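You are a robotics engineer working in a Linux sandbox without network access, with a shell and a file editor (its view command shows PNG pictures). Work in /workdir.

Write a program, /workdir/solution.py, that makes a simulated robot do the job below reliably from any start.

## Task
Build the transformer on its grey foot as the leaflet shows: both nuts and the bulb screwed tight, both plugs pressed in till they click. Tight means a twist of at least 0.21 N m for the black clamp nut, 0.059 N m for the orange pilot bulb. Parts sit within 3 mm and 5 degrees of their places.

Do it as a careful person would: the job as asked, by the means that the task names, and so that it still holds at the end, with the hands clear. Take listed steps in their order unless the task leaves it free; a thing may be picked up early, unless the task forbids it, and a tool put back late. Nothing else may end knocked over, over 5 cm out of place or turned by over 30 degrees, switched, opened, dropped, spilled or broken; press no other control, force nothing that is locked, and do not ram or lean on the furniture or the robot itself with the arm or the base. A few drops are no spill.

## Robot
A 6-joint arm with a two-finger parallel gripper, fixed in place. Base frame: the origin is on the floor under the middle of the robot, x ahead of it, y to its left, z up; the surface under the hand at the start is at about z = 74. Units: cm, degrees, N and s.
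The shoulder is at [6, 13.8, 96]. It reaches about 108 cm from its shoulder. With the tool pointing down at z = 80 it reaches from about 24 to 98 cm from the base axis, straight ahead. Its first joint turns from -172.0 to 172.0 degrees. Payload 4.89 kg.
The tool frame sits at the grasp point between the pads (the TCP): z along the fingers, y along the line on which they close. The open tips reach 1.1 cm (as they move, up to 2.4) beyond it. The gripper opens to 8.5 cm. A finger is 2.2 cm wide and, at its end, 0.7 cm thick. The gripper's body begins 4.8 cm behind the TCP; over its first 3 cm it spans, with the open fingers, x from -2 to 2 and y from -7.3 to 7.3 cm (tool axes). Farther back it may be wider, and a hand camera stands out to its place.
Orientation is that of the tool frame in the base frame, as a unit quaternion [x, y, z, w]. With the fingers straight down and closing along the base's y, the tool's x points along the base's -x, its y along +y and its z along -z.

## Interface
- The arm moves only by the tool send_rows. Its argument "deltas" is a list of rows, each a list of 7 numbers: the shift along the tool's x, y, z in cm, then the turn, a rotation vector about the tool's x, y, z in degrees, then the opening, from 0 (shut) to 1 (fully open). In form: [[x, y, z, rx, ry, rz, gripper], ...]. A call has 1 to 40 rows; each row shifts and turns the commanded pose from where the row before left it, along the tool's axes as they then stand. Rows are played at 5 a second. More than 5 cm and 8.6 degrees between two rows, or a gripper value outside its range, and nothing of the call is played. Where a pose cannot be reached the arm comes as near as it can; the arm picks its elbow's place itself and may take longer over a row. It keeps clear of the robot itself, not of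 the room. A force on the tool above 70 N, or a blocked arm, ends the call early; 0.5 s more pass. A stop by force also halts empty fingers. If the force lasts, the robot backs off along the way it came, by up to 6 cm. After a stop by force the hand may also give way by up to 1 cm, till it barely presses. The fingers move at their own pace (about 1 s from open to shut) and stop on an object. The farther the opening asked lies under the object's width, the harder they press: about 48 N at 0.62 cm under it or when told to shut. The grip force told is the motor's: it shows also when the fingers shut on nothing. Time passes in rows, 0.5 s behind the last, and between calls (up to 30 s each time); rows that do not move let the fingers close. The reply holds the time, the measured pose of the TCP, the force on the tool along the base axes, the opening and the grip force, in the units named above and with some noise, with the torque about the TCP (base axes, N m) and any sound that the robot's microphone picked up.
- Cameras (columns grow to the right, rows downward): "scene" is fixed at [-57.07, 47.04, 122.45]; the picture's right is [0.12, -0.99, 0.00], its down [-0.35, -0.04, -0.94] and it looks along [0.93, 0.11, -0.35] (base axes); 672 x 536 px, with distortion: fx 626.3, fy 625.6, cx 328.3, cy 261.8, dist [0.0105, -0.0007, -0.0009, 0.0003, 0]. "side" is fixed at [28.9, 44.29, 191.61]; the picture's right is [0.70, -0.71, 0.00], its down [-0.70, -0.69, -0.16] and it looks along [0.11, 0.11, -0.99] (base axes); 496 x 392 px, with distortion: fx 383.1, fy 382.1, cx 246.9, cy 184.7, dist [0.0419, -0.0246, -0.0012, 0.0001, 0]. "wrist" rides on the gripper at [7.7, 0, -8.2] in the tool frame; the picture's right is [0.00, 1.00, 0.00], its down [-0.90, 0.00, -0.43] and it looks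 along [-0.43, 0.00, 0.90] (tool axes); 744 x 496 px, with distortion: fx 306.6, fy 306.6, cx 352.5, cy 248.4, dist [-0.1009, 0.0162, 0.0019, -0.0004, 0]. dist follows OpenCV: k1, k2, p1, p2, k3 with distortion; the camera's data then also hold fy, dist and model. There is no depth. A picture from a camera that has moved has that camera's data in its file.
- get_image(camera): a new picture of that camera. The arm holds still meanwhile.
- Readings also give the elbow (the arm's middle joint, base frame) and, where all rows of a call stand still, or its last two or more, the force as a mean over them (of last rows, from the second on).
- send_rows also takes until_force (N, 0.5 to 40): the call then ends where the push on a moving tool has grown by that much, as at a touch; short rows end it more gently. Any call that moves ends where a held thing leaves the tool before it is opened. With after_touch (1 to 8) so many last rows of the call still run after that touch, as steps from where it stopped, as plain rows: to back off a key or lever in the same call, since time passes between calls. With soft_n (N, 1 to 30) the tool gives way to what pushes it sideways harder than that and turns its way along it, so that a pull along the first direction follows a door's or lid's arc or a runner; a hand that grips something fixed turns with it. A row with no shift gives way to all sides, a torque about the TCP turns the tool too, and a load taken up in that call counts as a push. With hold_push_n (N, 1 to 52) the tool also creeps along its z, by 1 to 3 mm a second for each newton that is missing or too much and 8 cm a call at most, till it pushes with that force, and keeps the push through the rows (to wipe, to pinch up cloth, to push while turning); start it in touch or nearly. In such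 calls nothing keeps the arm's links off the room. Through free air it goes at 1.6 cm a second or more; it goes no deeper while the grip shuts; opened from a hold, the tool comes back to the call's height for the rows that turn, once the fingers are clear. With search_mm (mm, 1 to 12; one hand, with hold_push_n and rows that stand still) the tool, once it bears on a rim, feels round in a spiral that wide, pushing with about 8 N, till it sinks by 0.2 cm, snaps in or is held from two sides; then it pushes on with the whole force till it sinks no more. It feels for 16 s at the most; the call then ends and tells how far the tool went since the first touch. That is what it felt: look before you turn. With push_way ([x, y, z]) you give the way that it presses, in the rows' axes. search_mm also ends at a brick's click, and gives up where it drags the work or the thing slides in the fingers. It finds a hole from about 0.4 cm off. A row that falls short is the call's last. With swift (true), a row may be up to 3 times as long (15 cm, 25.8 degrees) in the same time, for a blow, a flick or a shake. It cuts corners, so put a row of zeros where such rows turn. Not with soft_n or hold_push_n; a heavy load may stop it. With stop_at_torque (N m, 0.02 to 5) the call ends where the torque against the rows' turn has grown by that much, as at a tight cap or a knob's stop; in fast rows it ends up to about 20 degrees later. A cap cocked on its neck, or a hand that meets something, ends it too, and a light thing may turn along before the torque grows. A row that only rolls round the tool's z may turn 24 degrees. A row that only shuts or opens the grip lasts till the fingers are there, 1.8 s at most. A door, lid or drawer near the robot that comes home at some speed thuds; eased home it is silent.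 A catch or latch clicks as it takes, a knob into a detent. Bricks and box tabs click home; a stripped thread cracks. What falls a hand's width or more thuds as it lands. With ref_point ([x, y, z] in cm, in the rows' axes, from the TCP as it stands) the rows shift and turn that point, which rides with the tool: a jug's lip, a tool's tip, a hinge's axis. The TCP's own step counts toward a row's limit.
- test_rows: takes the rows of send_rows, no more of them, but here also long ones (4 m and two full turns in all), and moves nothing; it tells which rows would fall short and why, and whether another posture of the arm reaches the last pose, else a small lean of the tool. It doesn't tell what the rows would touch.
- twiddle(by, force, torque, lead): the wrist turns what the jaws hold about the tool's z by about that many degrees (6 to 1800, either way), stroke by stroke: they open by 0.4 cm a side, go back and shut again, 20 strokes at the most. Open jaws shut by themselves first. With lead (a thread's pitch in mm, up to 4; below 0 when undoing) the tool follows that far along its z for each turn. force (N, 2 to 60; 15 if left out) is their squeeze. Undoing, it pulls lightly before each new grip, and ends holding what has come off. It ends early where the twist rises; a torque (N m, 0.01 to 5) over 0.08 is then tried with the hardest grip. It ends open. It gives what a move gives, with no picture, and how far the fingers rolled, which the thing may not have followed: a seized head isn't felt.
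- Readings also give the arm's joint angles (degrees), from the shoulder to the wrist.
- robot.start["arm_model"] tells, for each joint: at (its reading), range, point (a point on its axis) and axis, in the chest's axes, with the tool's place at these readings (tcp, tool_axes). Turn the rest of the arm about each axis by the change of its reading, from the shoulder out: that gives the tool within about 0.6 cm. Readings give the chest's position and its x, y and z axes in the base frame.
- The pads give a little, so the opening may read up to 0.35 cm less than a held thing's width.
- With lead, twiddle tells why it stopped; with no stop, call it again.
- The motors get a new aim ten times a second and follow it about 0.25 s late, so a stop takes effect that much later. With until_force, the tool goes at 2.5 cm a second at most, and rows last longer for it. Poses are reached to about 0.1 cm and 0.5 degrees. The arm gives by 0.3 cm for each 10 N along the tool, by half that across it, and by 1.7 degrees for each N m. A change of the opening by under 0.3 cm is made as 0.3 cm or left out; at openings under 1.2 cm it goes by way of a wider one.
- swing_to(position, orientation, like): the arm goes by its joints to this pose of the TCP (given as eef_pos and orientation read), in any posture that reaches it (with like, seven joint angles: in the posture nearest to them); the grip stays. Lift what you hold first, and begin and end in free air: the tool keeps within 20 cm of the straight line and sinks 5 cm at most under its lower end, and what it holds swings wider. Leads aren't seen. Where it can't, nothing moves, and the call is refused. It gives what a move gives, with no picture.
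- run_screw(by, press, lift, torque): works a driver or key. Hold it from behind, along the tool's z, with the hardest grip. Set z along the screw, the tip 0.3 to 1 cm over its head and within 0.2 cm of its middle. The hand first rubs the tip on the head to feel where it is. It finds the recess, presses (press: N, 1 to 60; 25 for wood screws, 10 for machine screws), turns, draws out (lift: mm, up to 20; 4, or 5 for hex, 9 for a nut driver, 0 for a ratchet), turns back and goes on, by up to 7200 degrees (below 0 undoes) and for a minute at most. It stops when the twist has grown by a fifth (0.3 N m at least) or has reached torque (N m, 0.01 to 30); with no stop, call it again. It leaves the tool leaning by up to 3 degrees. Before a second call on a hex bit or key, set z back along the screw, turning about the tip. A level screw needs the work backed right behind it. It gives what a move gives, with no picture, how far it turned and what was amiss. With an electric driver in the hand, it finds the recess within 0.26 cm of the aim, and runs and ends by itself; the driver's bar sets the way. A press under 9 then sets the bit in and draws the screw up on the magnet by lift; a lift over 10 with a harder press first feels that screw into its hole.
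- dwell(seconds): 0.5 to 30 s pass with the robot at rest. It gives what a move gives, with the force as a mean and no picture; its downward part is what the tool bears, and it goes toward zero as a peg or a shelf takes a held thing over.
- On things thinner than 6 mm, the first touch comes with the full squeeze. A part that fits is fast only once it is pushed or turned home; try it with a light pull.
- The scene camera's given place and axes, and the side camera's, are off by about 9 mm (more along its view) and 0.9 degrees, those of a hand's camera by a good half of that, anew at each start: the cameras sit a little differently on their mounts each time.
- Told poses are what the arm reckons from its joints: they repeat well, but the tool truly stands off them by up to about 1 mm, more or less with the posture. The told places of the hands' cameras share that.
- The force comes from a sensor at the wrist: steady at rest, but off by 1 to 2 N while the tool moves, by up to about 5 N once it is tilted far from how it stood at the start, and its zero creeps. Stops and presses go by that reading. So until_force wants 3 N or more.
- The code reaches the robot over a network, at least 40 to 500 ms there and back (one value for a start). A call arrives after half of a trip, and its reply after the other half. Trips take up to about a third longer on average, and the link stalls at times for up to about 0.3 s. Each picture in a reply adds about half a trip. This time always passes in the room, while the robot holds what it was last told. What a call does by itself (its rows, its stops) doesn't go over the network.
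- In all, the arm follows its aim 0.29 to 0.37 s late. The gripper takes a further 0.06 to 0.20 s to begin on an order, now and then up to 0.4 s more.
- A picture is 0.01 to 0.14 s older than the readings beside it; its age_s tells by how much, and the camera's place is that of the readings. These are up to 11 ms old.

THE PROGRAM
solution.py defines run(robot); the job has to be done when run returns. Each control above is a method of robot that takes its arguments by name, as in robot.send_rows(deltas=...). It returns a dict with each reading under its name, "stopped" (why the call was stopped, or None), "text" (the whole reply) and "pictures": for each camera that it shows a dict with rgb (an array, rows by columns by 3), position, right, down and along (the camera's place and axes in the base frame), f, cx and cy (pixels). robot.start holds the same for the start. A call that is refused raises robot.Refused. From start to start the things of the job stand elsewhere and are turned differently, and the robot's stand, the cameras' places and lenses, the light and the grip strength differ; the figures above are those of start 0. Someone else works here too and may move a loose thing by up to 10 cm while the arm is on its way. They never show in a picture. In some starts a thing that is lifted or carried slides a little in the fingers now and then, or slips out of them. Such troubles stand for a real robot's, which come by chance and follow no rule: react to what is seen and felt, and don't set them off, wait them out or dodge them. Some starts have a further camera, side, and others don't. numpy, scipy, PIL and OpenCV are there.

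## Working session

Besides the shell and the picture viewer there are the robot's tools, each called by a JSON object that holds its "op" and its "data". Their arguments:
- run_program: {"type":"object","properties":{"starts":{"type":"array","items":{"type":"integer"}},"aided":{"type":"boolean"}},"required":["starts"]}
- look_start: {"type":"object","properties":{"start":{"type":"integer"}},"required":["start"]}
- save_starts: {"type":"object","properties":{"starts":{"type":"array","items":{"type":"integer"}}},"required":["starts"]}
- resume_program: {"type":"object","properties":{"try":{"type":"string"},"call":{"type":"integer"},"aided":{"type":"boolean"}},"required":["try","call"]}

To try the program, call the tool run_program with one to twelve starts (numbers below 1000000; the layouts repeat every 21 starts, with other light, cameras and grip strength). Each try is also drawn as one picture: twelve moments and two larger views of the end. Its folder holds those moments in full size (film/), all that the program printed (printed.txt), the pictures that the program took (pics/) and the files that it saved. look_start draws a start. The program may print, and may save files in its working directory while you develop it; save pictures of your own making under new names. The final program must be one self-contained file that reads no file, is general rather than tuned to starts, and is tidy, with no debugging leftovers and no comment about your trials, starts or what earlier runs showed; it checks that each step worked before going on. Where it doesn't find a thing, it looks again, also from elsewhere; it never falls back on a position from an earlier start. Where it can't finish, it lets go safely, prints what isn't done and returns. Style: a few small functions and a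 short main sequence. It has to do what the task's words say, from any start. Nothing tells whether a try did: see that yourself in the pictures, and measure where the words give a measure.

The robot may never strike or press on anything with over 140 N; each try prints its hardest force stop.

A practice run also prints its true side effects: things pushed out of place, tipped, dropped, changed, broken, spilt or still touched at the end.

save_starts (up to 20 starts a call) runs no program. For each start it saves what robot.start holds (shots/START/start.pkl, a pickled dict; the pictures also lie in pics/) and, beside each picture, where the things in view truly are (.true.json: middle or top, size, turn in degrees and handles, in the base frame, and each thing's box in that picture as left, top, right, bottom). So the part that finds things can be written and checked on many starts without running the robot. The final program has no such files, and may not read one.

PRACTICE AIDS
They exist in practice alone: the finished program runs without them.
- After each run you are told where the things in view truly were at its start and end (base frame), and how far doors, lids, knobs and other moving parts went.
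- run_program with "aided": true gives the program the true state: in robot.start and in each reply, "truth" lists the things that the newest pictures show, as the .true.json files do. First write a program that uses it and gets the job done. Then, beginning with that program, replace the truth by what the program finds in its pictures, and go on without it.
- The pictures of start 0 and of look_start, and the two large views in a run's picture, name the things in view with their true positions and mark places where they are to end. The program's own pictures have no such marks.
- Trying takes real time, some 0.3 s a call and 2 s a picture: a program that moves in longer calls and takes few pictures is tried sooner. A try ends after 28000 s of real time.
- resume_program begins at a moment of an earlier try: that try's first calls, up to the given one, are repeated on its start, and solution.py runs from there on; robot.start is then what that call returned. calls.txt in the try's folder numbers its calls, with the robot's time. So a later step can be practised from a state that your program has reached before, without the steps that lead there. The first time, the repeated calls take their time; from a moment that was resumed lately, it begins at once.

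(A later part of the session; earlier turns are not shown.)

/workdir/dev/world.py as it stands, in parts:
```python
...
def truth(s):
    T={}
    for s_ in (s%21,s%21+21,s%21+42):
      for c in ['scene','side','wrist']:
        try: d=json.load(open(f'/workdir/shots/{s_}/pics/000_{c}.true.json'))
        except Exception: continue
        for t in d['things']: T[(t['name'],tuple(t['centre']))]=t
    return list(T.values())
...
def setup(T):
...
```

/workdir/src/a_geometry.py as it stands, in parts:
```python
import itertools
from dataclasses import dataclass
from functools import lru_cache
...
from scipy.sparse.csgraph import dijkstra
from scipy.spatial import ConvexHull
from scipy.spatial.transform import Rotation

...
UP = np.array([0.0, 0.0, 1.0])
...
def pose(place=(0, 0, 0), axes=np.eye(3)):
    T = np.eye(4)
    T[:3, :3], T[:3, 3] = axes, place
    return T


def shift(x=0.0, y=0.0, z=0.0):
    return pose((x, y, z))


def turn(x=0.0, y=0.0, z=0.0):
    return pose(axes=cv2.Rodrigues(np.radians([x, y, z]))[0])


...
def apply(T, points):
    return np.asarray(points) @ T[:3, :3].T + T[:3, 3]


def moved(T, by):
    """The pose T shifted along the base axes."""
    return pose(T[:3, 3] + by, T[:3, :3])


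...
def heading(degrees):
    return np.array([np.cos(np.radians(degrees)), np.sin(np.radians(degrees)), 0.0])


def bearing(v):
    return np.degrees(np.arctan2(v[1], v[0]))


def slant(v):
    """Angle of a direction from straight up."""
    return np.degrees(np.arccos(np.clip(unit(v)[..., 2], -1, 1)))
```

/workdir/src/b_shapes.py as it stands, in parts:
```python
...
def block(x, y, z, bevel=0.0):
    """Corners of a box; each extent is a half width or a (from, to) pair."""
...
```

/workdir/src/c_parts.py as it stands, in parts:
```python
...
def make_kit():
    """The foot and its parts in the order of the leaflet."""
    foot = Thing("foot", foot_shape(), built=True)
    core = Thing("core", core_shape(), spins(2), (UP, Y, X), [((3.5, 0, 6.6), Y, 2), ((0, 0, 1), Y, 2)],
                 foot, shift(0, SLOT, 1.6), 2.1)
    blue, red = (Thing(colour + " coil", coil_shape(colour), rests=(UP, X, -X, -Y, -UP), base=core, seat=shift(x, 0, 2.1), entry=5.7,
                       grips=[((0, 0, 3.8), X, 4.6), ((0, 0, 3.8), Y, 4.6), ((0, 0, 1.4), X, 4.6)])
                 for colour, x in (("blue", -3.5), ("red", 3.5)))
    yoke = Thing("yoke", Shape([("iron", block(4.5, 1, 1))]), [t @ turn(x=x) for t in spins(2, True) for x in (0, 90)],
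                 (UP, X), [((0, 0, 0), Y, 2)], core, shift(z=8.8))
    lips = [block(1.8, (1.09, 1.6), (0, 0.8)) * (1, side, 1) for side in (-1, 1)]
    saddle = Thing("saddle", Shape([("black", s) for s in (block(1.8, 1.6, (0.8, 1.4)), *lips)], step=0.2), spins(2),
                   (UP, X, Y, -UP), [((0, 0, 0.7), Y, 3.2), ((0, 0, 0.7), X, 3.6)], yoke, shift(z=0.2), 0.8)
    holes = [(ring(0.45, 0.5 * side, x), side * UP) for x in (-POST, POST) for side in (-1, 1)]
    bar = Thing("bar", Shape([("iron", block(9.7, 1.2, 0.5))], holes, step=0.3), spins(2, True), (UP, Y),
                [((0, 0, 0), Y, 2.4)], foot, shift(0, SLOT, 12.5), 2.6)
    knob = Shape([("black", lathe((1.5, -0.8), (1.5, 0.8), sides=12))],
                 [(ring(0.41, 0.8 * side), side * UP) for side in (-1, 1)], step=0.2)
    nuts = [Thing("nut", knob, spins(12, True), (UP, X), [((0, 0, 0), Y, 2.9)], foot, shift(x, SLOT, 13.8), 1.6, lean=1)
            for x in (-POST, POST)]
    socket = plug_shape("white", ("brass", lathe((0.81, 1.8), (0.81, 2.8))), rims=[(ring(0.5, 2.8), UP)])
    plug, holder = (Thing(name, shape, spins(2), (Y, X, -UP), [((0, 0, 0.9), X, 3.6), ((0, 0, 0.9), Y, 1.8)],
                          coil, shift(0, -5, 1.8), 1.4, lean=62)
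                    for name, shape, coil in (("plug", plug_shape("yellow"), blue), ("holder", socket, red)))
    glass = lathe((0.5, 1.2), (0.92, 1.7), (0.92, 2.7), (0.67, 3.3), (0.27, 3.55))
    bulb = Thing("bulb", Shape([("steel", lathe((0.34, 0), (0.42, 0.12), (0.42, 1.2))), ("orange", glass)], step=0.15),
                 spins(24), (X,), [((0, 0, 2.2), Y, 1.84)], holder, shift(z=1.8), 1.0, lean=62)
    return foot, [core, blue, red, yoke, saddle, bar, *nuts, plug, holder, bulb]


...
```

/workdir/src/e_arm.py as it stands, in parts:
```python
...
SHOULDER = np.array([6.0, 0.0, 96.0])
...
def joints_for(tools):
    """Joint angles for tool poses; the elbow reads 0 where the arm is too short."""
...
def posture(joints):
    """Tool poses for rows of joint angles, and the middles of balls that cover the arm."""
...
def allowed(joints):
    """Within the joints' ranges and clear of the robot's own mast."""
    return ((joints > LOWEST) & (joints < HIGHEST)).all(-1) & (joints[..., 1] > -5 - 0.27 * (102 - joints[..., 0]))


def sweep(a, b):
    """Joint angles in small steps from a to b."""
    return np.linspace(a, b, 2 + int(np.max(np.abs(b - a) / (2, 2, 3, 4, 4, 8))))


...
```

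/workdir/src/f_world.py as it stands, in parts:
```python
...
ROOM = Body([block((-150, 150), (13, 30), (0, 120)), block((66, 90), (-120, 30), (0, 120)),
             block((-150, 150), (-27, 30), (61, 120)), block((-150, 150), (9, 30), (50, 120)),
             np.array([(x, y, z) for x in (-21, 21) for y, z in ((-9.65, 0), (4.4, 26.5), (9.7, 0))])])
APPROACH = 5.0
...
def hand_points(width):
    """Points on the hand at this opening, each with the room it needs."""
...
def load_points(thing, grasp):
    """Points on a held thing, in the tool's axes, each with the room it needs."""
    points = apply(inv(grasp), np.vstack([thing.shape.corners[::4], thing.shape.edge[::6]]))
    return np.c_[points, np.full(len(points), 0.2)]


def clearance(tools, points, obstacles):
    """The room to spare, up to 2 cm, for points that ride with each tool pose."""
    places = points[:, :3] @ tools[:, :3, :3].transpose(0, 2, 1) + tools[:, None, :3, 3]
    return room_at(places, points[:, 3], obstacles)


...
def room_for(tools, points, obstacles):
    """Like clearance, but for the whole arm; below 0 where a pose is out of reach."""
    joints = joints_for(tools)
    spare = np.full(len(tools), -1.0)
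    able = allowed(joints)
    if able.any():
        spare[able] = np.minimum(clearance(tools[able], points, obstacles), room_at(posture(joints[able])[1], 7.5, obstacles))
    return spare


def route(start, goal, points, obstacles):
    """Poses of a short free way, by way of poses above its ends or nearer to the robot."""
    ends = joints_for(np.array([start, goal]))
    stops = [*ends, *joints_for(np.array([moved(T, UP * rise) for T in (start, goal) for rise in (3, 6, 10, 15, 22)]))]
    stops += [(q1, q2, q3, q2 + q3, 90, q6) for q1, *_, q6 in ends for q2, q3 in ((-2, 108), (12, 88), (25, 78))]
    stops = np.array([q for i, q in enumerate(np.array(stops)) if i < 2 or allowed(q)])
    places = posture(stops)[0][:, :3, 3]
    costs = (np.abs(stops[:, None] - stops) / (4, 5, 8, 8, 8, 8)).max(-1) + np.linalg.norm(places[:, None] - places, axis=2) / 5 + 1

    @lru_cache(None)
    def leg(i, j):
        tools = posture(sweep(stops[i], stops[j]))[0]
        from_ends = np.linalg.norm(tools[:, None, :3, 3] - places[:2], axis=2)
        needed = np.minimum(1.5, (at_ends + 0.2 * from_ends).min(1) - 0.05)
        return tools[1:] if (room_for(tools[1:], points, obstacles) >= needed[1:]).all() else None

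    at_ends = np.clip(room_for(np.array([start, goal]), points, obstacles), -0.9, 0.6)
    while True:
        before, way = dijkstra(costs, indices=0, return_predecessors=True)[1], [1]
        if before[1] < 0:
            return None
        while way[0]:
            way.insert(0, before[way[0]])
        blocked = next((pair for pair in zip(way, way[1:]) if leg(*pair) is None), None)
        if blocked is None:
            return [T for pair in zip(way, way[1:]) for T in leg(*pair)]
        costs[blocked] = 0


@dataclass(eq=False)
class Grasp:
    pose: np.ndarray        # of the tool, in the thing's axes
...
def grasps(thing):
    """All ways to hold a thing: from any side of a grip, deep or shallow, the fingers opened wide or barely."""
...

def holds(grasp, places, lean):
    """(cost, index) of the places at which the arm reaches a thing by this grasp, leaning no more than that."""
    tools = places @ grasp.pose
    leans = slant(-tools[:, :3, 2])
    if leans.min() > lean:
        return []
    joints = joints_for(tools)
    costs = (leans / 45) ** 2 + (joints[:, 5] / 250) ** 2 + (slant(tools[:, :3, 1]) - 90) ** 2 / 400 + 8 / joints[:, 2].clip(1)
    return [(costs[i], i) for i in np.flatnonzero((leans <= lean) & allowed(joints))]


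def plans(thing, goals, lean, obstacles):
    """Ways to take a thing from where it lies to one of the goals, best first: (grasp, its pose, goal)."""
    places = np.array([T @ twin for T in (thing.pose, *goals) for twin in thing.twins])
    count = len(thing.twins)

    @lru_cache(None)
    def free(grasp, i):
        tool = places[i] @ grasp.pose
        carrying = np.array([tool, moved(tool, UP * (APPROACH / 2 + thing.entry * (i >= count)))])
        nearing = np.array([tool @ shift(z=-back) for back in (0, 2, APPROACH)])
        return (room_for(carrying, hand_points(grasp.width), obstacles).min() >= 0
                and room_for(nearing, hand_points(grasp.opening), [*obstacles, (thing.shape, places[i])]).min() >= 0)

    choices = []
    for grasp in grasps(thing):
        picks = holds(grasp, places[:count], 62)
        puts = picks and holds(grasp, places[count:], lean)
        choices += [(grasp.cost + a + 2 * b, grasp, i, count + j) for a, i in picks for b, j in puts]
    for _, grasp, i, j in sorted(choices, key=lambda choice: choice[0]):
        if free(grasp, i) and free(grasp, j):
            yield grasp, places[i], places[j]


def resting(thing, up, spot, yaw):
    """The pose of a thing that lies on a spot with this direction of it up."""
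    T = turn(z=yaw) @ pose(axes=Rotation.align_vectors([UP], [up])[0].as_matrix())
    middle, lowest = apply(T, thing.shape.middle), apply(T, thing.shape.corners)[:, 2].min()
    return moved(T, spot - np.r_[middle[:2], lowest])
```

```bash
cd /workdir; python - <<'E'
p='/workdir/src/f_world.py'; s=open(p).read()
s=s.replace("block((-150, 150), (-27, 30), (61, 120))","block((-150, 150), (-25.5, 30), (63.5, 120))").replace("posture(joints[able])[1], 7.5,","posture(joints[able])[1], 6.5,")
a=s.index("def route("); b=s.index("@dataclass(eq=False)\nclass Grasp")
s=s[:a]+'''def route(start, goal, points, obstacles):
    """Poses of a short free way, by way of poses above its ends and nearer to the robot; None if there is none."""
    ends = joints_for(np.array([start, goal]))
    above = [moved(T, UP * rise - heading(bearing(T[:3, 3])) * pull) for T in (start, goal)
             for rise, pull in ((3, 0), (6, 0), (10, 0), (15, 0), (21, 0), (6, 15), (15, 15))]
    upright = [(q1, q2, q3, q2 + q3, 90, q6) for q1, *_, q6 in ends for q2, q3 in ((-2, 108), (-4, 122), (12, 104))]
    stops = np.vstack([joints_for(np.array(above)), upright])
    stops = np.vstack([ends, stops[room_for(posture(stops)[0], points, obstacles) > 0.5]])
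    places = posture(stops)[0][:, :3, 3]
    costs = (np.abs(stops[:, None] - stops) / (4, 5, 8, 8, 8, 8)).max(-1) + np.linalg.norm(places[:, None] - places, axis=2) / 5 + 1
    at_ends = np.clip(room_for(np.array([start, goal]), points, obstacles), -0.9, 0.6)

    @lru_cache(None)
    def leg(i, j):
        tools = posture(sweep(stops[i], stops[j]))[0][1:]
        needed = (at_ends - 0.05 + 0.2 * np.linalg.norm(tools[:, None, :3, 3] - places[:2], axis=2)).min(1)
        return tools if (room_for(tools, points, obstacles) >= np.minimum(needed, 1.5)).all() else None

    while True:
        before, way = dijkstra(costs, indices=0, return_predecessors=True)[1], [1]
        if before[1] < 0:
            return None
        while way[0]:
            way.insert(0, before[way[0]])
        blocked = next((pair for pair in zip(way, way[1:]) if leg(*pair) is None), None)
        if blocked is None:
            return [T for pair in zip(way, way[1:]) for T in leg(*pair)][:-1] + [goal]
        costs[blocked] = 0


'''+s[b:]
a=s.index("def plans("); b=s.index("def resting(")
s=s[:a]+'''def plans(thing, starts, goals, lean, obstacles):
    """Ways to take a thing from one of the starts to one of the goals, best first: (grasp, start, goal)."""
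    places = np.array([T @ twin for T in (*starts, *goals) for twin in thing.twins])
    count = len(thing.twins) * len(starts)

    @lru_cache(None)
    def free(grasp, i):
        tool = places[i] @ grasp.pose
        carrying = np.array([tool, moved(tool, UP * (APPROACH / 2 + thing.entry * (i >= count)))])
        nearing = np.array([tool @ shift(z=-back) for back in (0, 2, APPROACH)])
        return (room_for(carrying, hand_points(grasp.width), obstacles).min() >= 0
                and room_for(nearing, hand_points(grasp.opening), [*obstacles, (thing.shape, places[i])]).min() >= 0)

    queue = []
    for grasp in grasps(thing):
        picks = holds(grasp, places[:count], 62)
        puts = picks and [(2 * cost, count + i) for cost, i in holds(grasp, places[count:], lean)]
        if puts:
            heapq.heappush(queue, (grasp.cost + picks[0][0] + puts[0][0], id(grasp), grasp, picks, puts))
    while queue:
        *_, grasp, picks, puts = heapq.heappop(queue)
        if not free(grasp, puts[0][1]):
            del puts[0]
        elif not free(grasp, picks[0][1]):
            del picks[0]
        else:
            yield grasp, places[picks.pop(0)[1]], places[puts[0][1]]
        if picks and puts:
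            heapq.heappush(queue, (grasp.cost + picks[0][0] + puts[0][0], id(grasp), grasp, picks, puts))


def detour(thing, spot, obstacles):
    """A way to put a thing down on the spot so that it can go to its seat from there, or at least lies better."""
    seat = [thing.base.pose @ thing.seat]
    lying = [[resting(thing, up, spot, yaw) for yaw in range(0, 360, 30)] for up in thing.rests]
    for places in lying:
        onward = [start for _, start, _ in itertools.islice(plans(thing, places, seat, thing.lean, obstacles), 12)]
        for start in onward:
            yield from plans(thing, [thing.pose], [start], 62, obstacles)
    for places in lying:
        yield from plans(thing, [thing.pose], places, 62, obstacles)


'''+s[b:]
s=s.replace("    return [(costs[i], i) for i in np.flatnonzero((leans <= lean) & allowed(joints))]","    return sorted((costs[i], i) for i in np.flatnonzero((leans <= lean) & allowed(joints)))")
s=s.replace('''def holds(grasp, places, lean):
    """(cost, index) of the places at which the arm reaches a thing by this grasp, leaning no more than that."""''','''def holds(grasp, places, lean):
    """(cost, index) of the places at which the arm reaches a thing by this grasp within the lean, cheapest first."""''')
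s+='''

def free_spot(obstacles, leaflet, near):
    """A bare place on the bench within easy reach."""
    spots = np.array([apply(leaflet, (x, y, 0)) for x in range(-44, 45, 2) for y in range(-52, -20, 2)])
    corners = [apply(T, body.skin)[:, :2] for body, T in obstacles[1:]]
    room = np.minimum(cKDTree(np.vstack(corners)).query(spots[:, :2])[0], 13)
    reach = np.linalg.norm(spots[:, :2] - SHOULDER[:2], axis=1)
    return spots[np.argmax(room - np.abs(reach - 56) / 5 - np.linalg.norm(spots - near, axis=1) / 25)]
'''
open(p,'w').write(s)
p='/workdir/src/a_geometry.py'; s=open(p).read()
s=s.replace("import itertools\n","import heapq\nimport itertools\n").replace("import ConvexHull\n","import ConvexHull, cKDTree\n")
open(p,'w').write(s)
E
cat > dev/plantest.py <<'E'
import sys,time; sys.path.insert(0,'/workdir/dev')
from world import *
for s in map(int,sys.argv[1:]):
    foot,parts,F=setup(truth(s)); print('==',s,foot.pose[:3,3])
    def obstacles(*skip): return [(ROOM,F[0].pose)]+[(t.shape,t.pose) for t in [foot,*parts,*F[1:]] if t.pose is not None and t not in skip]
    here=pose((45,15,104))@turn(y=180)
    for p in parts:
      goal=p.base.pose@p.seat
      if p.pose is None: print(p.name,'unknown'); p.pose=goal; continue
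      for k in range(3):
        t=time.time()
        plan=next(plans(p,[p.pose],[goal],p.lean,obstacles(p)),None); direct=plan is not None
        if not direct: plan=next(detour(p,free_spot(obstacles(p),F[0].pose,p.pose[:3,3]),obstacles(p)),None)
        t1=time.time()-t
        if plan is None: print(p.name,'NO PLAN %.1f'%t1,p.pose[:3,3]); break
        g,a,b=plan; A,B=a@g.pose,b@g.pose
        r1=route(here,A@shift(z=-5),hand_points(g.opening),obstacles())
        r2=route(moved(A,UP*2.5),moved(B,UP*(p.entry+1.5)),np.vstack([hand_points(g.width),load_points(p,g.pose)]),obstacles(p))
        here=B@shift(z=-5)
        print(p.name.ljust(10),'  ' if direct else 'RG','cost %.1f'%g.cost,'lean %.0f %.0f'%(slant(-A[:3,2]),slant(-B[:3,2])),joints_for(A).round(),joints_for(B).round(),r1 and len(r1),r2 and len(r2),'%.1f %.1f'%(t1,time.time()-t),'' if direct else b[:3,3])
        p.pose=b
        if direct: break
      p.pose=goal
E
export OMP_NUM_THREADS=1; python dev/plantest.py 1 13 18 17
```

```text
== 1 [64.6 -7.  74. ]
core          cost 0.3 lean 0 0 [  5.  50.  65. 116.  90. -11.] [-17.  24. 110. 134.  90.  59.] 30 29 0.1 0.7 
blue coil     cost 0.0 lean 0 0 [  5.  28. 111. 139.  90. -57.] [-23.  27. 106. 134.  90.  53.] 19 28 0.1 0.6 
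red coil      cost 0.0 lean 0 0 [-45.  27. 112. 140.  90. -18.] [ -17.   25.  111.  135.   90. -121.] 15 24 0.2 0.6 
yoke          cost 0.1 lean 0 0 [  9.  22. 128. 149.  90. -88.] [-20.  23. 107. 130.  90.  56.] 18 31 0.1 0.5 
saddle        cost 0.6 lean 0 0 [ 34.  30. 115. 145.  90. -79.] [-21.  22. 106. 128.  90.  55.] 31 32 0.3 0.6 
bar           cost 0.7 lean 0 0 [ 15.  48.  77. 125.  90.  90.] [-20.  20. 106. 126.  90.  56.] 18 20 0.2 0.2 
nut           cost 0.1 lean 0 0 [-64.  42.  89. 132.  90.  -8.] [-27.  24.  99. 123.  90.  49.] 24 21 0.2 0.3 
nut           cost 0.1 lean 0 0 [-39.  55.  64. 119.  90.  14.] [-13.  17. 109. 126.  90.  63.] 16 20 0.2 0.3 
plug       RG cost 1.1 lean 0 0 [-50.  64.  47. 111.  90. -58.] [-42.  19. 135. 154.  90. -12.] 24 30 3.2 3.3 [ 46.27 -18.1   74.95]
plug       RG cost 0.1 lean 0 0 [-42.  19. 135. 154.  90. -12.] [-42.  19. 135. 154.  90. -12.] 1 1 2.3 2.3 [ 46.27 -18.1   74.95]
plug       RG cost 0.1 lean 0 0 [-42.  19. 135. 154.  90. -12.] [-42.  19. 135. 154.  90. -12.] 1 1 2.2 2.3 [ 46.27 -18.1   74.95]
holder     RG cost 0.1 lean 0 0 [-60.  54.  68. 121.  90. -19.] [-42.  20. 134. 154.  90. -12.] 23 25 2.8 2.9 [ 46.71 -18.35  74.95]
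holder     RG cost 0.1 lean 0 0 [-42.  20. 134. 154.  90. -12.] [-42.  20. 134. 154.  90. -12.] 1 1 2.4 2.4 [ 46.71 -18.35  74.95]
holder     RG cost 0.1 lean 0 0 [-42.  20. 134. 154.  90. -12.] [-42.  20. 134. 154.  90. -12.] 1 1 2.4 2.4 [ 46.71 -18.35  74.95]
bulb       RG cost 0.1 lean 0 0 [-53.  49.  75. 124.  90.  -2.] [-42.  20. 134. 154.  90.  78.] 20 20 3.0 3.1 [ 46.99 -16.46  74.95]
bulb          cost 0.6 lean 60 30 [-69.  33. 124. 109.  48.  32.] [ -3.  34.  94. 120. 119. 105.] 20 44 0.7 1.5 
== 13 [59.6 45.5 74. ]
core       RG cost 0.3 lean 30 30 [ 50.  71.  35. 129.  70. -39.] [ -9.  28. 127. 185.  86.  -8.] None 53 0.8 2.7 [61.99  6.2  74.05]
core          cost 0.3 lean 0 0 [ -8.  21. 118. 139.  90.  -8.] [ 27.  35.  92. 126.  90. -27.] 13 20 0.1 0.2 
blue coil     cost 0.0 lean 0 0 [ 65.  37.  95. 132.  90. -26.] [ 30.  43.  78. 121.  90. -24.] 19 21 0.1 0.2 
red coil      cost 0.0 lean 0 0 [  13.   27.  115.  142.   90. -146.] [ 27.  36.  92. 127.  90. -27.] 20 24 0.1 0.5 
yoke          cost 1.5 lean 0 0 [ 43.  28. 117. 145.  90.   4.] [ 29.  36.  83. 119.  90. -25.] 11 13 0.6 0.7 
saddle        cost 1.5 lean 0 0 [ 59.  27. 118. 145.  90.  53.] [ 29.  36.  83. 118.  90. -25.] 16 17 0.5 0.6 
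bar           cost 0.7 lean 0 0 [ 54.  55.  62. 117.  90. -81.] [ 29.  35.  82. 117.  90. -25.] 13 14 0.1 0.2 
nut           cost 0.0 lean 0 0 [ 17.  51.  73. 123.  90.   3.] [ 31.  45.  63. 109.  90. -23.] 8 9 0.1 0.1 
nut           cost 0.6 lean 0 0 [ 22.  55.  64. 120.  90.   2.] [ 25.  24.  98. 122.  90.   1.] 8 16 0.3 0.4 
plug          cost 0.6 lean 45 45 [-18.  53.  85. 149.  46. 105.] [ 48.  48.  84. 138. 135.  81.] 23 39 0.2 0.7 
holder     RG cost 0.1 lean 0 0 [ 13.  62.  49. 111.  90. -33.] [  4.  31. 114. 144.  90.  34.] 26 22 1.0 1.3 [58.55 17.87 74.95]
holder        cost 1.5 lean 45 45 [-4. 47. 83. 87. 72. 19.] [ 48.  42.  98. 146. 135.  81.] 15 34 0.4 1.1 
bulb          cost 1.5 lean 41 60 [ 18.  76.  30. 107. 131. -43.] [ 35.  44. 124. 227. 100.   6.] 29 43 0.5 1.0 
== 18 [70.4 11.  74. ]
core          cost 0.3 lean 0 0 [ 24.  28. 104. 132.  90.  75.] [ -3.  29. 102. 131.  90.  -7.] 18 16 0.1 0.2 
blue coil  RG cost 0.6 lean 15 15 [ 14.  79.  16. 107.  81. 143.] [-34.  28. 109. 121.  91.  -4.] 36 47 0.4 1.0 [ 54.15 -16.65  74.05]
blue coil     cost 0.0 lean 0 0 [-34.  23. 122. 145.  90.  -4.] [ -3.  37.  89. 126.  90.  -7.] 6 17 0.1 0.2 
red coil      cost 0.0 lean 0 0 [ -55.   31.  106.  137.   90. -156.] [ -3.  30. 102. 132.  90.  -7.] 27 30 0.1 0.4 
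yoke          cost 0.1 lean 0 0 [ 30.  41.  92. 132.  90.  -6.] [ -3.  31.  94. 125.  90.  -7.] 19 19 0.1 0.2 
saddle        cost 0.6 lean 0 0 [ -1.  15. 144. 158.  90. -13.] [ -3.  29.  95. 124.  90.  -7.] 21 22 0.2 0.3 
bar           cost 0.7 lean 0 0 [ 26.  57.  58. 115.  90.  85.] [ -3.  29.  93. 122.  90.  -7.] 15 17 0.1 0.2 
nut           cost 0.0 lean 0 0 [-40.  53.  69. 122.  90.  13.] [ -2.  38.  76. 114.  90.  -6.] 19 20 0.1 0.2 
nut           cost 0.6 lean 0 0 [-19.  36. 103. 139.  90.  -7.] [ -4.  18. 108. 125.  90.  -8.] 12 13 0.2 0.3 
plug          cost 1.5 lean 45 45 [-28.  66.  58. 132. 134.  77.] [ 17.  48.  78. 113. 134. -72.] 25 30 0.5 1.0 
holder     RG cost 0.1 lean 0 0 [-22.  45.  86. 130.  90. 144.] [-25.  31. 114. 144.  90.   5.] 35 18 1.7 2.2 [ 61.71 -11.35  74.95]
holder        cost 1.5 lean 45 45 [-22.  45. 136. 226.  95.   5.] [ 18.  41.  91. 119. 133. -70.] 26 44 0.3 1.2 
bulb          cost 0.0 lean 60 30 [ -21.   54.  112.  203.  142. -133.] [ 11.  29. 113. 162. 113.  48.] 50 33 0.2 1.4 
== 17 [33.2 58.6 74. ]
core NO PLAN 0.5 [-17.73  56.12  75.  ]
blue coil  RG cost 0.0 lean 15 15 [ 81.  59.  57. 125. 102.  53.] [ 28.  13. 141. 153.  75. -92.] 52 42 1.1 1.9 [29.05 34.75 74.05]
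blue coil     cost 0.0 lean 0 0 [ 38.  14. 137. 151.  90.   8.] [ 51.  29. 103. 132.  90. -48.] 13 22 0.1 0.5 
red coil      cost 0.0 lean 0 0 [ 29.  26. 117. 143.  90. -96.] [ 56.  35.  92. 128.  90. -43.] 16 16 0.1 0.3 
yoke          cost 0.0 lean 0 0 [ 59.  16. 140. 156.  90. -54.] [ 54.  30.  97. 126.  90. -45.] 19 18 0.1 0.2 
saddle        cost 0.6 lean 0 0 [ 86.  32. 108. 141.  90. -86.] [ 54.  29.  95. 124.  90. -45.] 17 18 0.2 0.3 
bar           cost 0.7 lean 0 0 [ 82.  41.  90. 131.  90.  73.] [ 54.  27.  95. 122.  90. -45.] 15 17 0.2 0.2 
nut NO PLAN 92.8 [66.3 84.5 74.8]
nut        RG cost 1.5 lean 30 30 [ 35.  82.  20. 132.  83. -12.] [ 17.  34. 135. 198.  84. -11.] 24 42 1.4 1.6 [52.   31.1  74.85]
nut           cost 0.1 lean 0 0 [ 20.  30. 115. 145.  90. -10.] [ 59.  35.  81. 116.  90. -40.] 14 21 0.2 0.2 
plug          cost 0.6 lean 45 45 [ 41.  61.  57.  88. 126. 134.] [40. 50. 66. 76. 69. 23.] 24 16 0.2 0.4 
holder     RG cost 0.1 lean 0 0 [ 42.  45.  85. 130.  90.  63.] [ 28.  30. 114. 145.  90.  -2.] 15 10 2.0 2.0 [48.61 37.45 74.95]
holder        cost 1.5 lean 45 45 [ 26.  46. 138. 228.  87.  -3.] [44. 58. 51. 70. 66. 26.] 28 51 0.3 0.7 
bulb          cost 0.6 lean 30 60 [ 42.  53.  83. 166.  89.  -1.] [36. 51. 70. 77. 43. 38.] 28 26 0.8 1.1 
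```

```bash
cd /workdir; cat src/f_world.py
```

```text
from e_arm import *

# ---------------------------------------------------------------- free space and plans

ROOM = Body([block((-150, 150), (13, 30), (0, 120)), block((66, 90), (-120, 30), (0, 120)),
             block((-150, 150), (-25.5, 30), (63.5, 120)), block((-150, 150), (9, 30), (50, 120)),
             np.array([(x, y, z) for x in (-21, 21) for y, z in ((-9.65, 0), (4.4, 26.5), (9.7, 0))])])
APPROACH = 5.0


@lru_cache(None)
def hand_points(width):
    """Points on the hand at this opening, each with the room it needs."""
    points = []
    for i, corners in enumerate(hand_solids(width)):
        hull, (step, room) = ConvexHull(corners), ((0.8, 0.12), (1.3, 0.35), (1.9, 0.8))[(i > 1) + (i > 7)]
        points += [(*p, room) for p, _ in Shape.hull_skin(hull, step)] + [(*p, room) for p in corners[hull.vertices]]
        if i < 2:
            points += [(*e[0], room) for e in Shape.hull_edges(hull, 0.5)]
    return np.array(points)


def load_points(thing, grasp):
    """Points on a held thing, in the tool's axes, each with the room it needs."""
    points = apply(inv(grasp), np.vstack([thing.shape.corners[::4], thing.shape.edge[::6]]))
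    return np.c_[points, np.full(len(points), 0.2)]


def clearance(tools, points, obstacles):
    """The room to spare, up to 2 cm, for points that ride with each tool pose."""
    places = points[:, :3] @ tools[:, :3, :3].transpose(0, 2, 1) + tools[:, None, :3, 3]
    return room_at(places, points[:, 3], obstacles)


def room_at(places, needs, obstacles):
    spare = np.minimum(places[..., 2] - BENCH - needs, 2)
    needs = np.broadcast_to(needs, spare.shape)
    for body, T in obstacles:
        local = apply(inv(T), places)
        near = (np.abs(local - body.middle) < body.half + 2 + needs[..., None]).all(-1)
        if near.any():
            spare[near] = np.minimum(spare[near], body.distance(local[near]) - needs[near])
    return spare.min(-1)


def room_for(tools, points, obstacles):
    """Like clearance, but for the whole arm; below 0 where a pose is out of reach."""
    joints = joints_for(tools)
    spare = np.full(len(tools), -1.0)
    able = allowed(joints)
    if able.any():
        spare[able] = np.minimum(clearance(tools[able], points, obstacles), room_at(posture(joints[able])[1], 6.5, obstacles))
    return spare


def route(start, goal, points, obstacles):
    """Poses of a short free way, by way of poses above its ends and nearer to the robot; None if there is none."""
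    ends = joints_for(np.array([start, goal]))
    above = [moved(T, UP * rise - heading(bearing(T[:3, 3])) * pull) for T in (start, goal)
             for rise, pull in ((3, 0), (6, 0), (10, 0), (15, 0), (21, 0), (6, 15), (15, 15))]
    upright = [(q1, q2, q3, q2 + q3, 90, q6) for q1, *_, q6 in ends for q2, q3 in ((-2, 108), (-4, 122), (12, 104))]
    stops = np.vstack([joints_for(np.array(above)), upright])
    stops = np.vstack([ends, stops[room_for(posture(stops)[0], points, obstacles) > 0.5]])
    places = posture(stops)[0][:, :3, 3]
    costs = (np.abs(stops[:, None] - stops) / (4, 5, 8, 8, 8, 8)).max(-1) + np.linalg.norm(places[:, None] - places, axis=2) / 5 + 1
    at_ends = np.clip(room_for(np.array([start, goal]), points, obstacles), -0.9, 0.6)

    @lru_cache(None)
    def leg(i, j):
        tools = posture(sweep(stops[i], stops[j]))[0][1:]
        needed = (at_ends - 0.05 + 0.2 * np.linalg.norm(tools[:, None, :3, 3] - places[:2], axis=2)).min(1)
        return tools if (room_for(tools, points, obstacles) >= np.minimum(needed, 1.5)).all() else None

    while True:
        before, way = dijkstra(costs, indices=0, return_predecessors=True)[1], [1]
        if before[1] < 0:
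            return None
        while way[0]:
            way.insert(0, before[way[0]])
        blocked = next((pair for pair in zip(way, way[1:]) if leg(*pair) is None), None)
        if blocked is None:
            return [T for pair in zip(way, way[1:]) for T in leg(*pair)][:-1] + [goal]
        costs[blocked] = 0


@dataclass(eq=False)
class Grasp:
    pose: np.ndarray        # of the tool, in the thing's axes
    width: float
    opening: float
    cost: float


@lru_cache(None)
def grasps(thing):
    """All ways to hold a thing: from any side of a grip, deep or shallow, the fingers opened wide or barely."""
    bites = (1.1, 0, 0), (0.7, 0, 0.1), (0.55, 0.55, 0.6), (0.55, -0.55, 0.6), (0.35, 0, 0.7), (0, 0, 1.5)
    found = []
    for (point, closing, width), angle, side in itertools.product(thing.grips, range(0, 360, 15), (1, -1)):
        axes = np.c_[np.cross(side * closing, UP), side * closing, UP] @ turn(y=angle)[:3, :3]
        for (bite, aside, cost), (spare, risk) in itertools.product(bites, ((1.6, 0), (0.7, 1))):
            tool = pose(point, axes) @ shift(aside, 0, bite - 1.1 - 0.94 * finger_drop(width))
            torque = abs(point[0] - thing.shape.middle[0]) / 10
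            found.append(Grasp(tool, width, width + spare, cost + risk + torque))
    return found


def holds(grasp, places, lean):
    """(cost, index) of the places at which the arm reaches a thing by this grasp within the lean, cheapest first."""
    tools = places @ grasp.pose
    leans = slant(-tools[:, :3, 2])
    if leans.min() > lean:
        return []
    joints = joints_for(tools)
    costs = (leans / 45) ** 2 + (joints[:, 5] / 250) ** 2 + (slant(tools[:, :3, 1]) - 90) ** 2 / 400 + 8 / joints[:, 2].clip(1)
    return sorted((costs[i], i) for i in np.flatnonzero((leans <= lean) & allowed(joints)))


def plans(thing, starts, goals, lean, obstacles):
    """Ways to take a thing from one of the starts to one of the goals, best first: (grasp, start, goal)."""
    places = np.array([T @ twin for T in (*starts, *goals) for twin in thing.twins])
    count = len(thing.twins) * len(starts)

    @lru_cache(None)
    def free(grasp, i):
        tool = places[i] @ grasp.pose
        carrying = np.array([tool, moved(tool, UP * (APPROACH / 2 + thing.entry * (i >= count)))])
        nearing = np.array([tool @ shift(z=-back) for back in (0, 2, APPROACH)])
        return (room_for(carrying, hand_points(grasp.width), obstacles).min() >= 0
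                and room_for(nearing, hand_points(grasp.opening), [*obstacles, (thing.shape, places[i])]).min() >= 0)

    queue = []
    for grasp in grasps(thing):
        picks = holds(grasp, places[:count], 62)
        puts = picks and [(2 * cost, count + i) for cost, i in holds(grasp, places[count:], lean)]
        if puts:
            heapq.heappush(queue, (grasp.cost + picks[0][0] + puts[0][0], id(grasp), grasp, picks, puts))
    while queue:
        *_, grasp, picks, puts = heapq.heappop(queue)
        if not free(grasp, puts[0][1]):
            del puts[0]
        elif not free(grasp, picks[0][1]):
            del picks[0]
        else:
            yield grasp, places[picks.pop(0)[1]], places[puts[0][1]]
        if picks and puts:
            heapq.heappush(queue, (grasp.cost + picks[0][0] + puts[0][0], id(grasp), grasp, picks, puts))


def detour(thing, spot, obstacles):
    """A way to put a thing down on the spot so that it can go to its seat from there, or at least lies better."""
    seat = [thing.base.pose @ thing.seat]
    lying = [[resting(thing, up, spot, yaw) for yaw in range(0, 360, 30)] for up in thing.rests]
    for places in lying:
        onward = [start for _, start, _ in itertools.islice(plans(thing, places, seat, thing.lean, obstacles), 12)]
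        for start in onward:
            yield from plans(thing, [thing.pose], [start], 62, obstacles)
    for places in lying:
        yield from plans(thing, [thing.pose], places, 62, obstacles)


def resting(thing, up, spot, yaw):
    """The pose of a thing that lies on a spot with this direction of it up."""
    T = turn(z=yaw) @ pose(axes=Rotation.align_vectors([UP], [up])[0].as_matrix())
    middle, lowest = apply(T, thing.shape.middle), apply(T, thing.shape.corners)[:, 2].min()
    return moved(T, spot - np.r_[middle[:2], lowest])


def free_spot(obstacles, leaflet, near):
    """A bare place on the bench within easy reach."""
    spots = np.array([apply(leaflet, (x, y, 0)) for x in range(-44, 45, 2) for y in range(-52, -20, 2)])
    corners = [apply(T, body.skin)[:, :2] for body, T in obstacles[1:]]
    room = np.minimum(cKDTree(np.vstack(corners)).query(spots[:, :2])[0], 13)
    reach = np.linalg.norm(spots[:, :2] - SHOULDER[:2], axis=1)
    return spots[np.argmax(room - np.abs(reach - 56) / 5 - np.linalg.norm(spots - near, axis=1) / 25)]
```

```bash
cd /workdir; export OMP_NUM_THREADS=1; python - <<'E'
import sys; sys.path.insert(0,'/workdir/dev')
from world import *
foot,parts,F=setup(truth(1))
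for p in parts[:8]: p.pose=p.base.pose@p.seat
p=parts[8]
def obstacles(*skip): return [(ROOM,F[0].pose)]+[(t.shape,t.pose) for t in [foot,*parts,*F[1:]] if t.pose is not None and t not in skip]
goal=p.base.pose@p.seat
for g in grasps(p):
    T=goal@g.pose
    if slant(-T[:3,2])<62 and g.opening-g.width<1 and g.cost>2.4:
        tt=np.array([T,T@shift(z=-5),moved(T,UP*3.9)])
        print(g.width,(inv(foot.pose)@T)[:3,2],(inv(foot.pose)@T)[:3,0],joints_for(T).round(),room_for(tt,hand_points(g.opening),obstacles(p)),clearance(tt,hand_points(g.opening),obstacles(p)))
E
```

```text
3.6 [-0.   -0.87 -0.5 ] [ 0.    0.5  -0.87] [-38.  46. 128. 221.  47. -32.] [-1.2  -1.11 -0.87] [-1.2  -1.11 -0.87]
3.6 [ 0.    0.87 -0.5 ] [-0.   -0.5  -0.87] [-12.  73.  27.  42. 112. 167.] [-8.76 -1.   -7.1 ] [-4.56 -7.1  -3.43]
3.6 [-0.   -0.71 -0.71] [ 0.    0.71 -0.71] [-34.  35. 126. 195.  59. -38.] [-1.27 -0.93 -0.85] [-1.27 -0.93 -0.85]
3.6 [ 0.    0.71 -0.71] [-0.   -0.71 -0.71] [-13.  58.  51.  67. 109. 160.] [-3.57 -4.95 -1.75] [-3.36 -4.74 -1.54]
3.6 [-0.   -0.5  -0.87] [ 0.    0.87 -0.5 ] [-29.  29. 120. 172.  70. -39.] [-1.16 -0.78 -0.51] [-1.16 -0.78 -0.51]
3.6 [ 0.    0.5  -0.87] [-0.   -0.87 -0.5 ] [-15.  47.  69.  89. 104. 155.] [-0.57 -0.68  1.26] [-0.57 -0.68  1.26]
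3.6 [-0.   -0.26 -0.97] [ 0.    0.97 -0.26] [-24.  29. 110. 150.  81. -37.] [-0.77 -0.15  0.44] [-0.77 -0.15  0.44]
3.6 [ 0.    0.26 -0.97] [-0.   -0.97 -0.26] [-17.  38.  84. 110.  98. 150.] [0.58 2.   1.65] [0.58 2.   1.65]
3.6 [-0. -0. -1.] [ 0.  1. -0.] [-21.  32.  98. 130.  90. -35.] [0.68 1.42 1.42] [0.68 1.42 1.42]
3.6 [ 0.  0. -1.] [-0. -1. -0.] [-21.  32.  98. 130.  90. 145.] [0.68 1.42 1.42] [0.68 1.42 1.42]
3.6 [-0.    0.26 -0.97] [0.   0.97 0.26] [-17.  38.  84. 110.  98. -30.] [0.58 2.   1.63] [0.58 2.   1.63]
3.6 [ 0.   -0.26 -0.97] [-0.   -0.97  0.26] [-24.  29. 110. 150.  81. 143.] [-0.77 -0.15  0.44] [-0.77 -0.15  0.44]
3.6 [ 0.    0.5  -0.87] [0.   0.87 0.5 ] [-15.  47.  69.  89. 104. -25.] [0.31 2.   1.87] [0.31 2.   1.87]
3.6 [-0.   -0.5  -0.87] [-0.   -0.87  0.5 ] [-29.  29. 120. 172.  70. 141.] [-1.04 -0.98 -0.47] [-1.04 -0.98 -0.47]
3.6 [ 0.    0.71 -0.71] [0.   0.71 0.71] [-13.  58.  51.  67. 109. -20.] [-3.57 -4.95 -1.75] [ 0.06 -1.07  2.  ]
3.6 [-0.   -0.71 -0.71] [-0.   -0.71  0.71] [-34.  35. 126. 195.  59. 142.] [-1.2  -0.93 -0.94] [-1.2  -0.93 -0.94]
3.6 [ 0.    0.87 -0.5 ] [0.   0.5  0.87] [-12.  73.  27.  42. 112. -13.] [-8.76 -1.   -7.1 ] [-4.45 -5.03 -2.62]
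3.6 [-0.   -0.87 -0.5 ] [-0.   -0.5   0.87] [-38.  46. 128. 221.  47. 148.] [-1.15 -1.11 -0.87] [-1.15 -1.11 -0.87]
1.8 [ 0.87 -0.   -0.5 ] [-0.5  -0.   -0.87] [ -35.   54.   65.   67.   55. -156.] [-0.68  0.78 -0.79] [-0.68  0.78 -0.79]
1.8 [-0.87  0.   -0.5 ] [ 0.5   0.   -0.87] [ -0.  47. 107. 177. 147.  63.] [-0.84 -0.8  -0.73] [-0.84 -0.8  -0.62]
1.8 [ 0.71 -0.   -0.71] [-0.71  0.   -0.71] [ -33.   46.   75.   85.   61. -146.] [-0.93 -0.34 -0.83] [-0.93 -0.34 -0.83]
1.8 [-0.71  0.   -0.71] [ 0.71 -0.   -0.71] [ -4.  39. 108. 164. 132.  65.] [-1.17 -0.71 -0.61] [-1.17 -0.71 -0.61]
1.8 [ 0.5   0.   -0.87] [-0.87  0.   -0.5 ] [ -30.   39.   84.  102.   69. -138.] [-0.7  -0.34 -0.65] [-0.7  -0.34 -0.65]
1.8 [-0.5  -0.   -0.87] [ 0.87 -0.   -0.5 ] [ -9.  34. 106. 153. 117.  63.] [-0.72  0.58  0.15] [-0.72  0.58  0.15]
1.8 [ 0.26 -0.   -0.97] [-0.97 -0.   -0.26] [ -25.   35.   92.  117.   78. -130.] [-0.61  0.22  0.31] [-0.61  0.22  0.31]
1.8 [-0.26  0.   -0.97] [ 0.97  0.   -0.26] [-15.  32. 103. 142. 103.  60.] [-0.7   0.9   0.73] [-0.7   0.9   0.73]
1.8 [ 0.  0. -1.] [-1. -0. -0.] [ -21.   32.   98.  130.   90. -125.] [-0.79  1.01  0.78] [-0.79  1.01  0.78]
1.8 [-0. -0. -1.] [ 1.  0. -0.] [-21.  32.  98. 130.  90.  55.] [-0.79  1.02  0.78] [-0.79  1.02  0.78]
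1.8 [-0.26 -0.   -0.97] [-0.97 -0.    0.26] [ -15.   32.  103.  142.  103. -120.] [-0.8   0.9   0.73] [-0.8   0.9   0.73]
1.8 [ 0.26  0.   -0.97] [0.97 0.   0.26] [-25.  35.  92. 117.  78.  50.] [-0.8   0.29  0.31] [-0.8   0.29  0.31]
1.8 [-0.5  -0.   -0.87] [-0.87  0.    0.5 ] [  -9.   34.  106.  153.  117. -117.] [-0.82  0.61  0.29] [-0.82  0.61  0.29]
1.8 [ 0.5   0.   -0.87] [ 0.87 -0.    0.5 ] [-30.  39.  84. 102.  69.  42.] [-0.86 -0.55 -0.65] [-0.86 -0.55 -0.65]
1.8 [-0.71  0.   -0.71] [-0.71  0.    0.71] [  -4.   39.  108.  164.  132. -115.] [-0.97 -0.73 -0.61] [-0.97 -0.73 -0.61]
1.8 [ 0.71 -0.   -0.71] [ 0.71 -0.    0.71] [-33.  46.  75.  85.  61.  34.] [-0.86 -0.34 -1.02] [-0.86 -0.34 -1.02]
1.8 [-0.87  0.   -0.5 ] [-0.5   0.    0.87] [  -0.   47.  107.  177.  147. -117.] [-1.08 -0.72 -0.73] [-1.08 -0.72 -0.64]
1.8 [ 0.87 -0.   -0.5 ] [ 0.5  -0.    0.87] [-35.  54.  65.  67.  55.  24.] [-0.87  0.78 -0.92] [-0.87  0.78 -0.92]
```

```bash
cd /workdir; python - <<'E'
p='/workdir/src/f_world.py'; s=open(p).read()
s=s.replace("bites = (1.1, 0, 0), (0.7, 0, 0.1), (0.55, 0.55, 0.6), (0.55, -0.55, 0.6), (0.35, 0, 0.7), (0, 0, 1.5)",
"bites = [(1.1, 0, 0), (0.7, 0, 0.1), (0.4, 0, 0.5), (0, 0, 1.5)]\n    bites += [(bite, side * (1.1 - bite), cost) for bite, cost in ((0.55, 0.7), (0.35, 1.4)) for side in (1, -1)]")
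s=s.replace('''        for start in onward:
            yield from plans(thing, [thing.pose], [start], 62, obstacles)
''','''        yield from plans(thing, [thing.pose], onward, 62, obstacles) if onward else ()
''')
open(p,'w').write(s)
p='/workdir/src/c_parts.py'; s=open(p).read()
s=s.replace("[((3.5, 0, 6.6), Y, 2), ((0, 0, 1), Y, 2)]","[((3.5, 0, 6.6), Y, 2), ((3.5, 0, 6.2), X, 2), ((0, 0, 1), Y, 2)]")
open(p,'w').write(s)
E
export OMP_NUM_THREADS=1; python dev/plantest.py 17 13 | grep -E "==|core|nut"; python - <<'E'
import sys; sys.path.insert(0,'/workdir/dev')
from world import *
foot,parts,F=setup(truth(13)); p=parts[0]
def obstacles(*skip): return [(ROOM,F[0].pose)]+[(t.shape,t.pose) for t in [foot,*parts,*F[1:]] if t.pose is not None and t not in skip]
g,a,b=next(detour(p,free_spot(obstacles(p),F[0].pose,p.pose[:3,3]),obstacles(p)))
A=a@g.pose@shift(z=-5); print((inv(F[0].pose)@A)[:3])
for up,pull in ((0,0),(3,0),(6,0),(10,0),(15,0),(21,0),(6,15),(15,15)):
    T=moved(A,UP*up-heading(bearing(A[:3,3]))*pull)[None]; print(up,pull,joints_for(T),room_for(T,hand_points(g.opening),obstacles()),clearance(T,hand_points(g.opening),obstacles()))
E
```

```text
== 17 [33.2 58.6 74. ]
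core       RG cost 1.0 lean 45 45 [80. 43. 91. 99. 59. 36.] [ 60.  20. 144. 163. 135.  91.] 38 28 0.7 0.9 [30.   31.1  74.05]
core          cost 0.3 lean 0 0 [ 30.   1. 144. 146.  90. -30.] [ 51.  28. 103. 131.  90. -48.] 22 24 0.2 0.6 
nut NO PLAN 115.0 [66.3 84.5 74.8]
nut        RG cost 1.5 lean 30 30 [ 35.  82.  20. 132.  83. -12.] [ 17.  34. 135. 198.  84. -11.] 24 42 8.7 8.8 [52.   31.1  74.85]
nut           cost 0.1 lean 0 0 [ 20.  30. 115. 145.  90. -10.] [ 59.  35.  81. 116.  90. -40.] 14 21 0.2 0.2 
== 13 [59.6 45.5 74. ]
core       RG cost 0.3 lean 15 15 [ 56.  71.  30. 110. 102.  51.] [-15.  24. 120. 155.  79. -44.] 41 52 1.3 1.9 [61.99  6.2  74.05]
core          cost 0.3 lean 0 0 [ -4.  23. 114. 137.  90.  56.] [ 27.  35.  92. 126.  90. -27.] 13 18 0.2 0.3 
nut           cost 0.0 lean 0 0 [ 17.  51.  73. 123.  90.   3.] [ 31.  45.  63. 109.  90. -23.] 8 9 0.1 0.2 
nut           cost 0.5 lean 0 0 [ 22.  56.  63. 119.  90.   2.] [ 25.  25.  97. 122.  90.   1.] 8 16 0.3 0.4 
[[ -0.63  -0.75   0.17 -28.13]
 [ -0.73   0.66   0.2   -5.93]
 [ -0.26   0.    -0.97  12.24]]
0 0 [[ 56.79  66.92  29.81 105.93 101.9   51.83]] [2.] [2.]
3 0 [[ 56.79  66.2   26.86 102.26 101.9   51.83]] [2.] [2.]
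6 0 [[ 56.79  66.04  22.79  98.03 101.9   51.83]] [2.] [2.]
10 0 [[ 56.79  67.48  14.04  90.72 101.9   51.83]] [2.] [2.]
15 0 [[ 56.79  70.87   0.    80.07 101.9   51.83]] [-1.] [2.]
21 0 [[ 56.79  67.03   0.    76.24 101.9   51.83]] [-1.] [2.]
6 15 [[ 56.38  38.97  73.52 121.78 101.83  51.42]] [2.] [2.]
15 15 [[ 56.38  35.21  66.08 110.58 101.83  51.42]] [2.] [2.]
```

```bash
cd /workdir; export OMP_NUM_THREADS=1; python - <<'E'
import sys; sys.path.insert(0,'/workdir/dev')
from world import *
foot,parts,F=setup(truth(17)); p=parts[6]
def obstacles(*skip): return [(ROOM,F[0].pose)]+[(t.shape,t.pose) for t in [foot,*parts,*F[1:]] if t.pose is not None and t not in skip]
print(apply(inv(F[0].pose),p.pose[:3,3]))
b=bearing(p.pose[:3,3]-SHOULDER)
for lean in (30,37,45,52,60):
  for off in (-30,0,30):
    for flip in (0,180):
        T=pose(p.pose[:3,3])@turn(z=b+off)@turn(y=180-lean)@turn(z=flip)@shift(0,0,-2.1)
        tt=np.array([T,T@shift(z=-5),moved(T,UP*2.5)])
        print(lean,off,flip,joints_for(T).round(),room_for(tt,hand_points(3.6),obstacles(p)),clearance(tt,hand_points(3.6),obstacles(p)))
E
```

```text
[28.3   1.4   0.75]
30 -30 0 [ 50.  92.   0. 120. 103.  23.] [-1.   -3.71 -1.  ] [-4.87 -3.71 -3.7 ]
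30 -30 180 [  50.   92.    0.  120.  103. -157.] [-1.   -3.71 -1.  ] [-3.9  -3.71 -3.49]
30 0 0 [ 46.  85.  14. 130.  86.  -7.] [-1.86 -2.43 -1.86] [-1.86 -2.43 -1.86]
30 0 180 [ 46.  85.  14. 130.  86. 173.] [-1. -1. -1.] [-1.86 -2.26 -1.86]
30 30 0 [ 42.  92.   0. 115.  70. -38.] [-1.    0.49 -1.  ] [-0.24  0.49 -0.24]
30 30 180 [ 42.  92.   0. 115.  70. 142.] [-1.    0.26 -1.  ] [-0.24  0.26 -0.24]
37 -30 0 [ 51.  89.  10. 133. 106.  22.] [-1.   -4.58 -4.3 ] [-4.74 -4.58 -4.3 ]
37 -30 180 [  51.   89.   10.  133.  106. -158.] [-1.   -4.58 -4.07] [-4.57 -4.58 -4.07]
37 0 0 [ 46.  81.  29. 146.  85.  -7.] [-2.36 -2.09 -2.36] [-2.36 -2.09 -2.36]
37 0 180 [ 46.  81.  29. 146.  85. 173.] [-1. -1. -1.] [-2.36 -2.36 -2.36]
37 30 0 [ 41.  86.  17. 131.  66. -37.] [-0.32  0.66 -0.16] [-0.32  0.66 -0.16]
37 30 180 [ 41.  86.  17. 131.  66. 143.] [-0.32  0.65 -0.26] [-0.32  0.65 -0.26]
45 -30 0 [ 52.  86.  22. 150. 109.  20.] [-4.87 -5.46 -4.56] [-4.87 -5.46 -4.56]
45 -30 180 [  52.   86.   22.  150.  109. -160.] [-5.16 -5.46 -4.54] [-5.16 -5.46 -4.54]
45 0 0 [ 45.  80.  36. 161.  84.  -6.] [-2.86 -2.63 -2.86] [-2.86 -2.63 -2.86]
45 0 180 [ 45.  80.  36. 161.  84. 174.] [-1. -1. -1.] [-2.86 -2.35 -2.86]
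45 30 0 [ 40.  83.  27. 145.  60. -35.] [-0.41  0.85 -0.25] [-0.41  0.85 -0.25]
45 30 180 [ 40.  83.  27. 145.  60. 145.] [-0.41  0.92 -0.22] [-0.41  0.92 -0.22]
52 -30 0 [ 52.  87.  25. 160. 112.  18.] [-4.76 -6.19 -4.75] [-4.76 -6.19 -4.75]
52 -30 180 [  52.   87.   25.  160.  112. -162.] [-5.3  -6.19 -4.79] [-5.3  -6.19 -4.79]
52 0 0 [ 45.  81.  40. 172.  83.  -6.] [-3.23 -2.69 -3.23] [-3.23 -2.69 -3.23]
52 0 180 [ 45.  81.  40. 172.  83. 174.] [-1. -1. -1.] [-3.23 -2.57 -3.23]
52 30 0 [ 39.  84.  30. 156.  56. -32.] [-1.15  0.77 -0.23] [-1.15  0.77 -0.23]
52 30 180 [ 39.  84.  30. 156.  56. 148.] [-0.47  0.86 -0.23] [-0.47  0.86 -0.23]
60 -30 0 [ 53.  91.  23. 171. 115.  15.] [-5.43 -6.95 -5.43] [-5.43 -6.95 -5.43]
60 -30 180 [  53.   91.   23.  171.  115. -165.] [-5.76 -6.95 -5.14] [-5.76 -6.95 -5.14]
60 0 0 [ 45.  83.  40. 183.  82.  -5.] [-3.58 -3.11 -3.56] [-3.58 -3.11 -3.56]
60 0 180 [ 45.  83.  40. 183.  82. 175.] [-1. -1. -1.] [-3.58 -2.7  -3.56]
60 30 0 [ 38.  87.  30. 167.  51. -28.] [-3.  -0.5 -0.5] [-3.  -0.5 -0.5]
60 30 180 [ 38.  87.  30. 167.  51. 152.] [-0.52  0.46 -0.12] [-0.52  0.77 -0.12]
```

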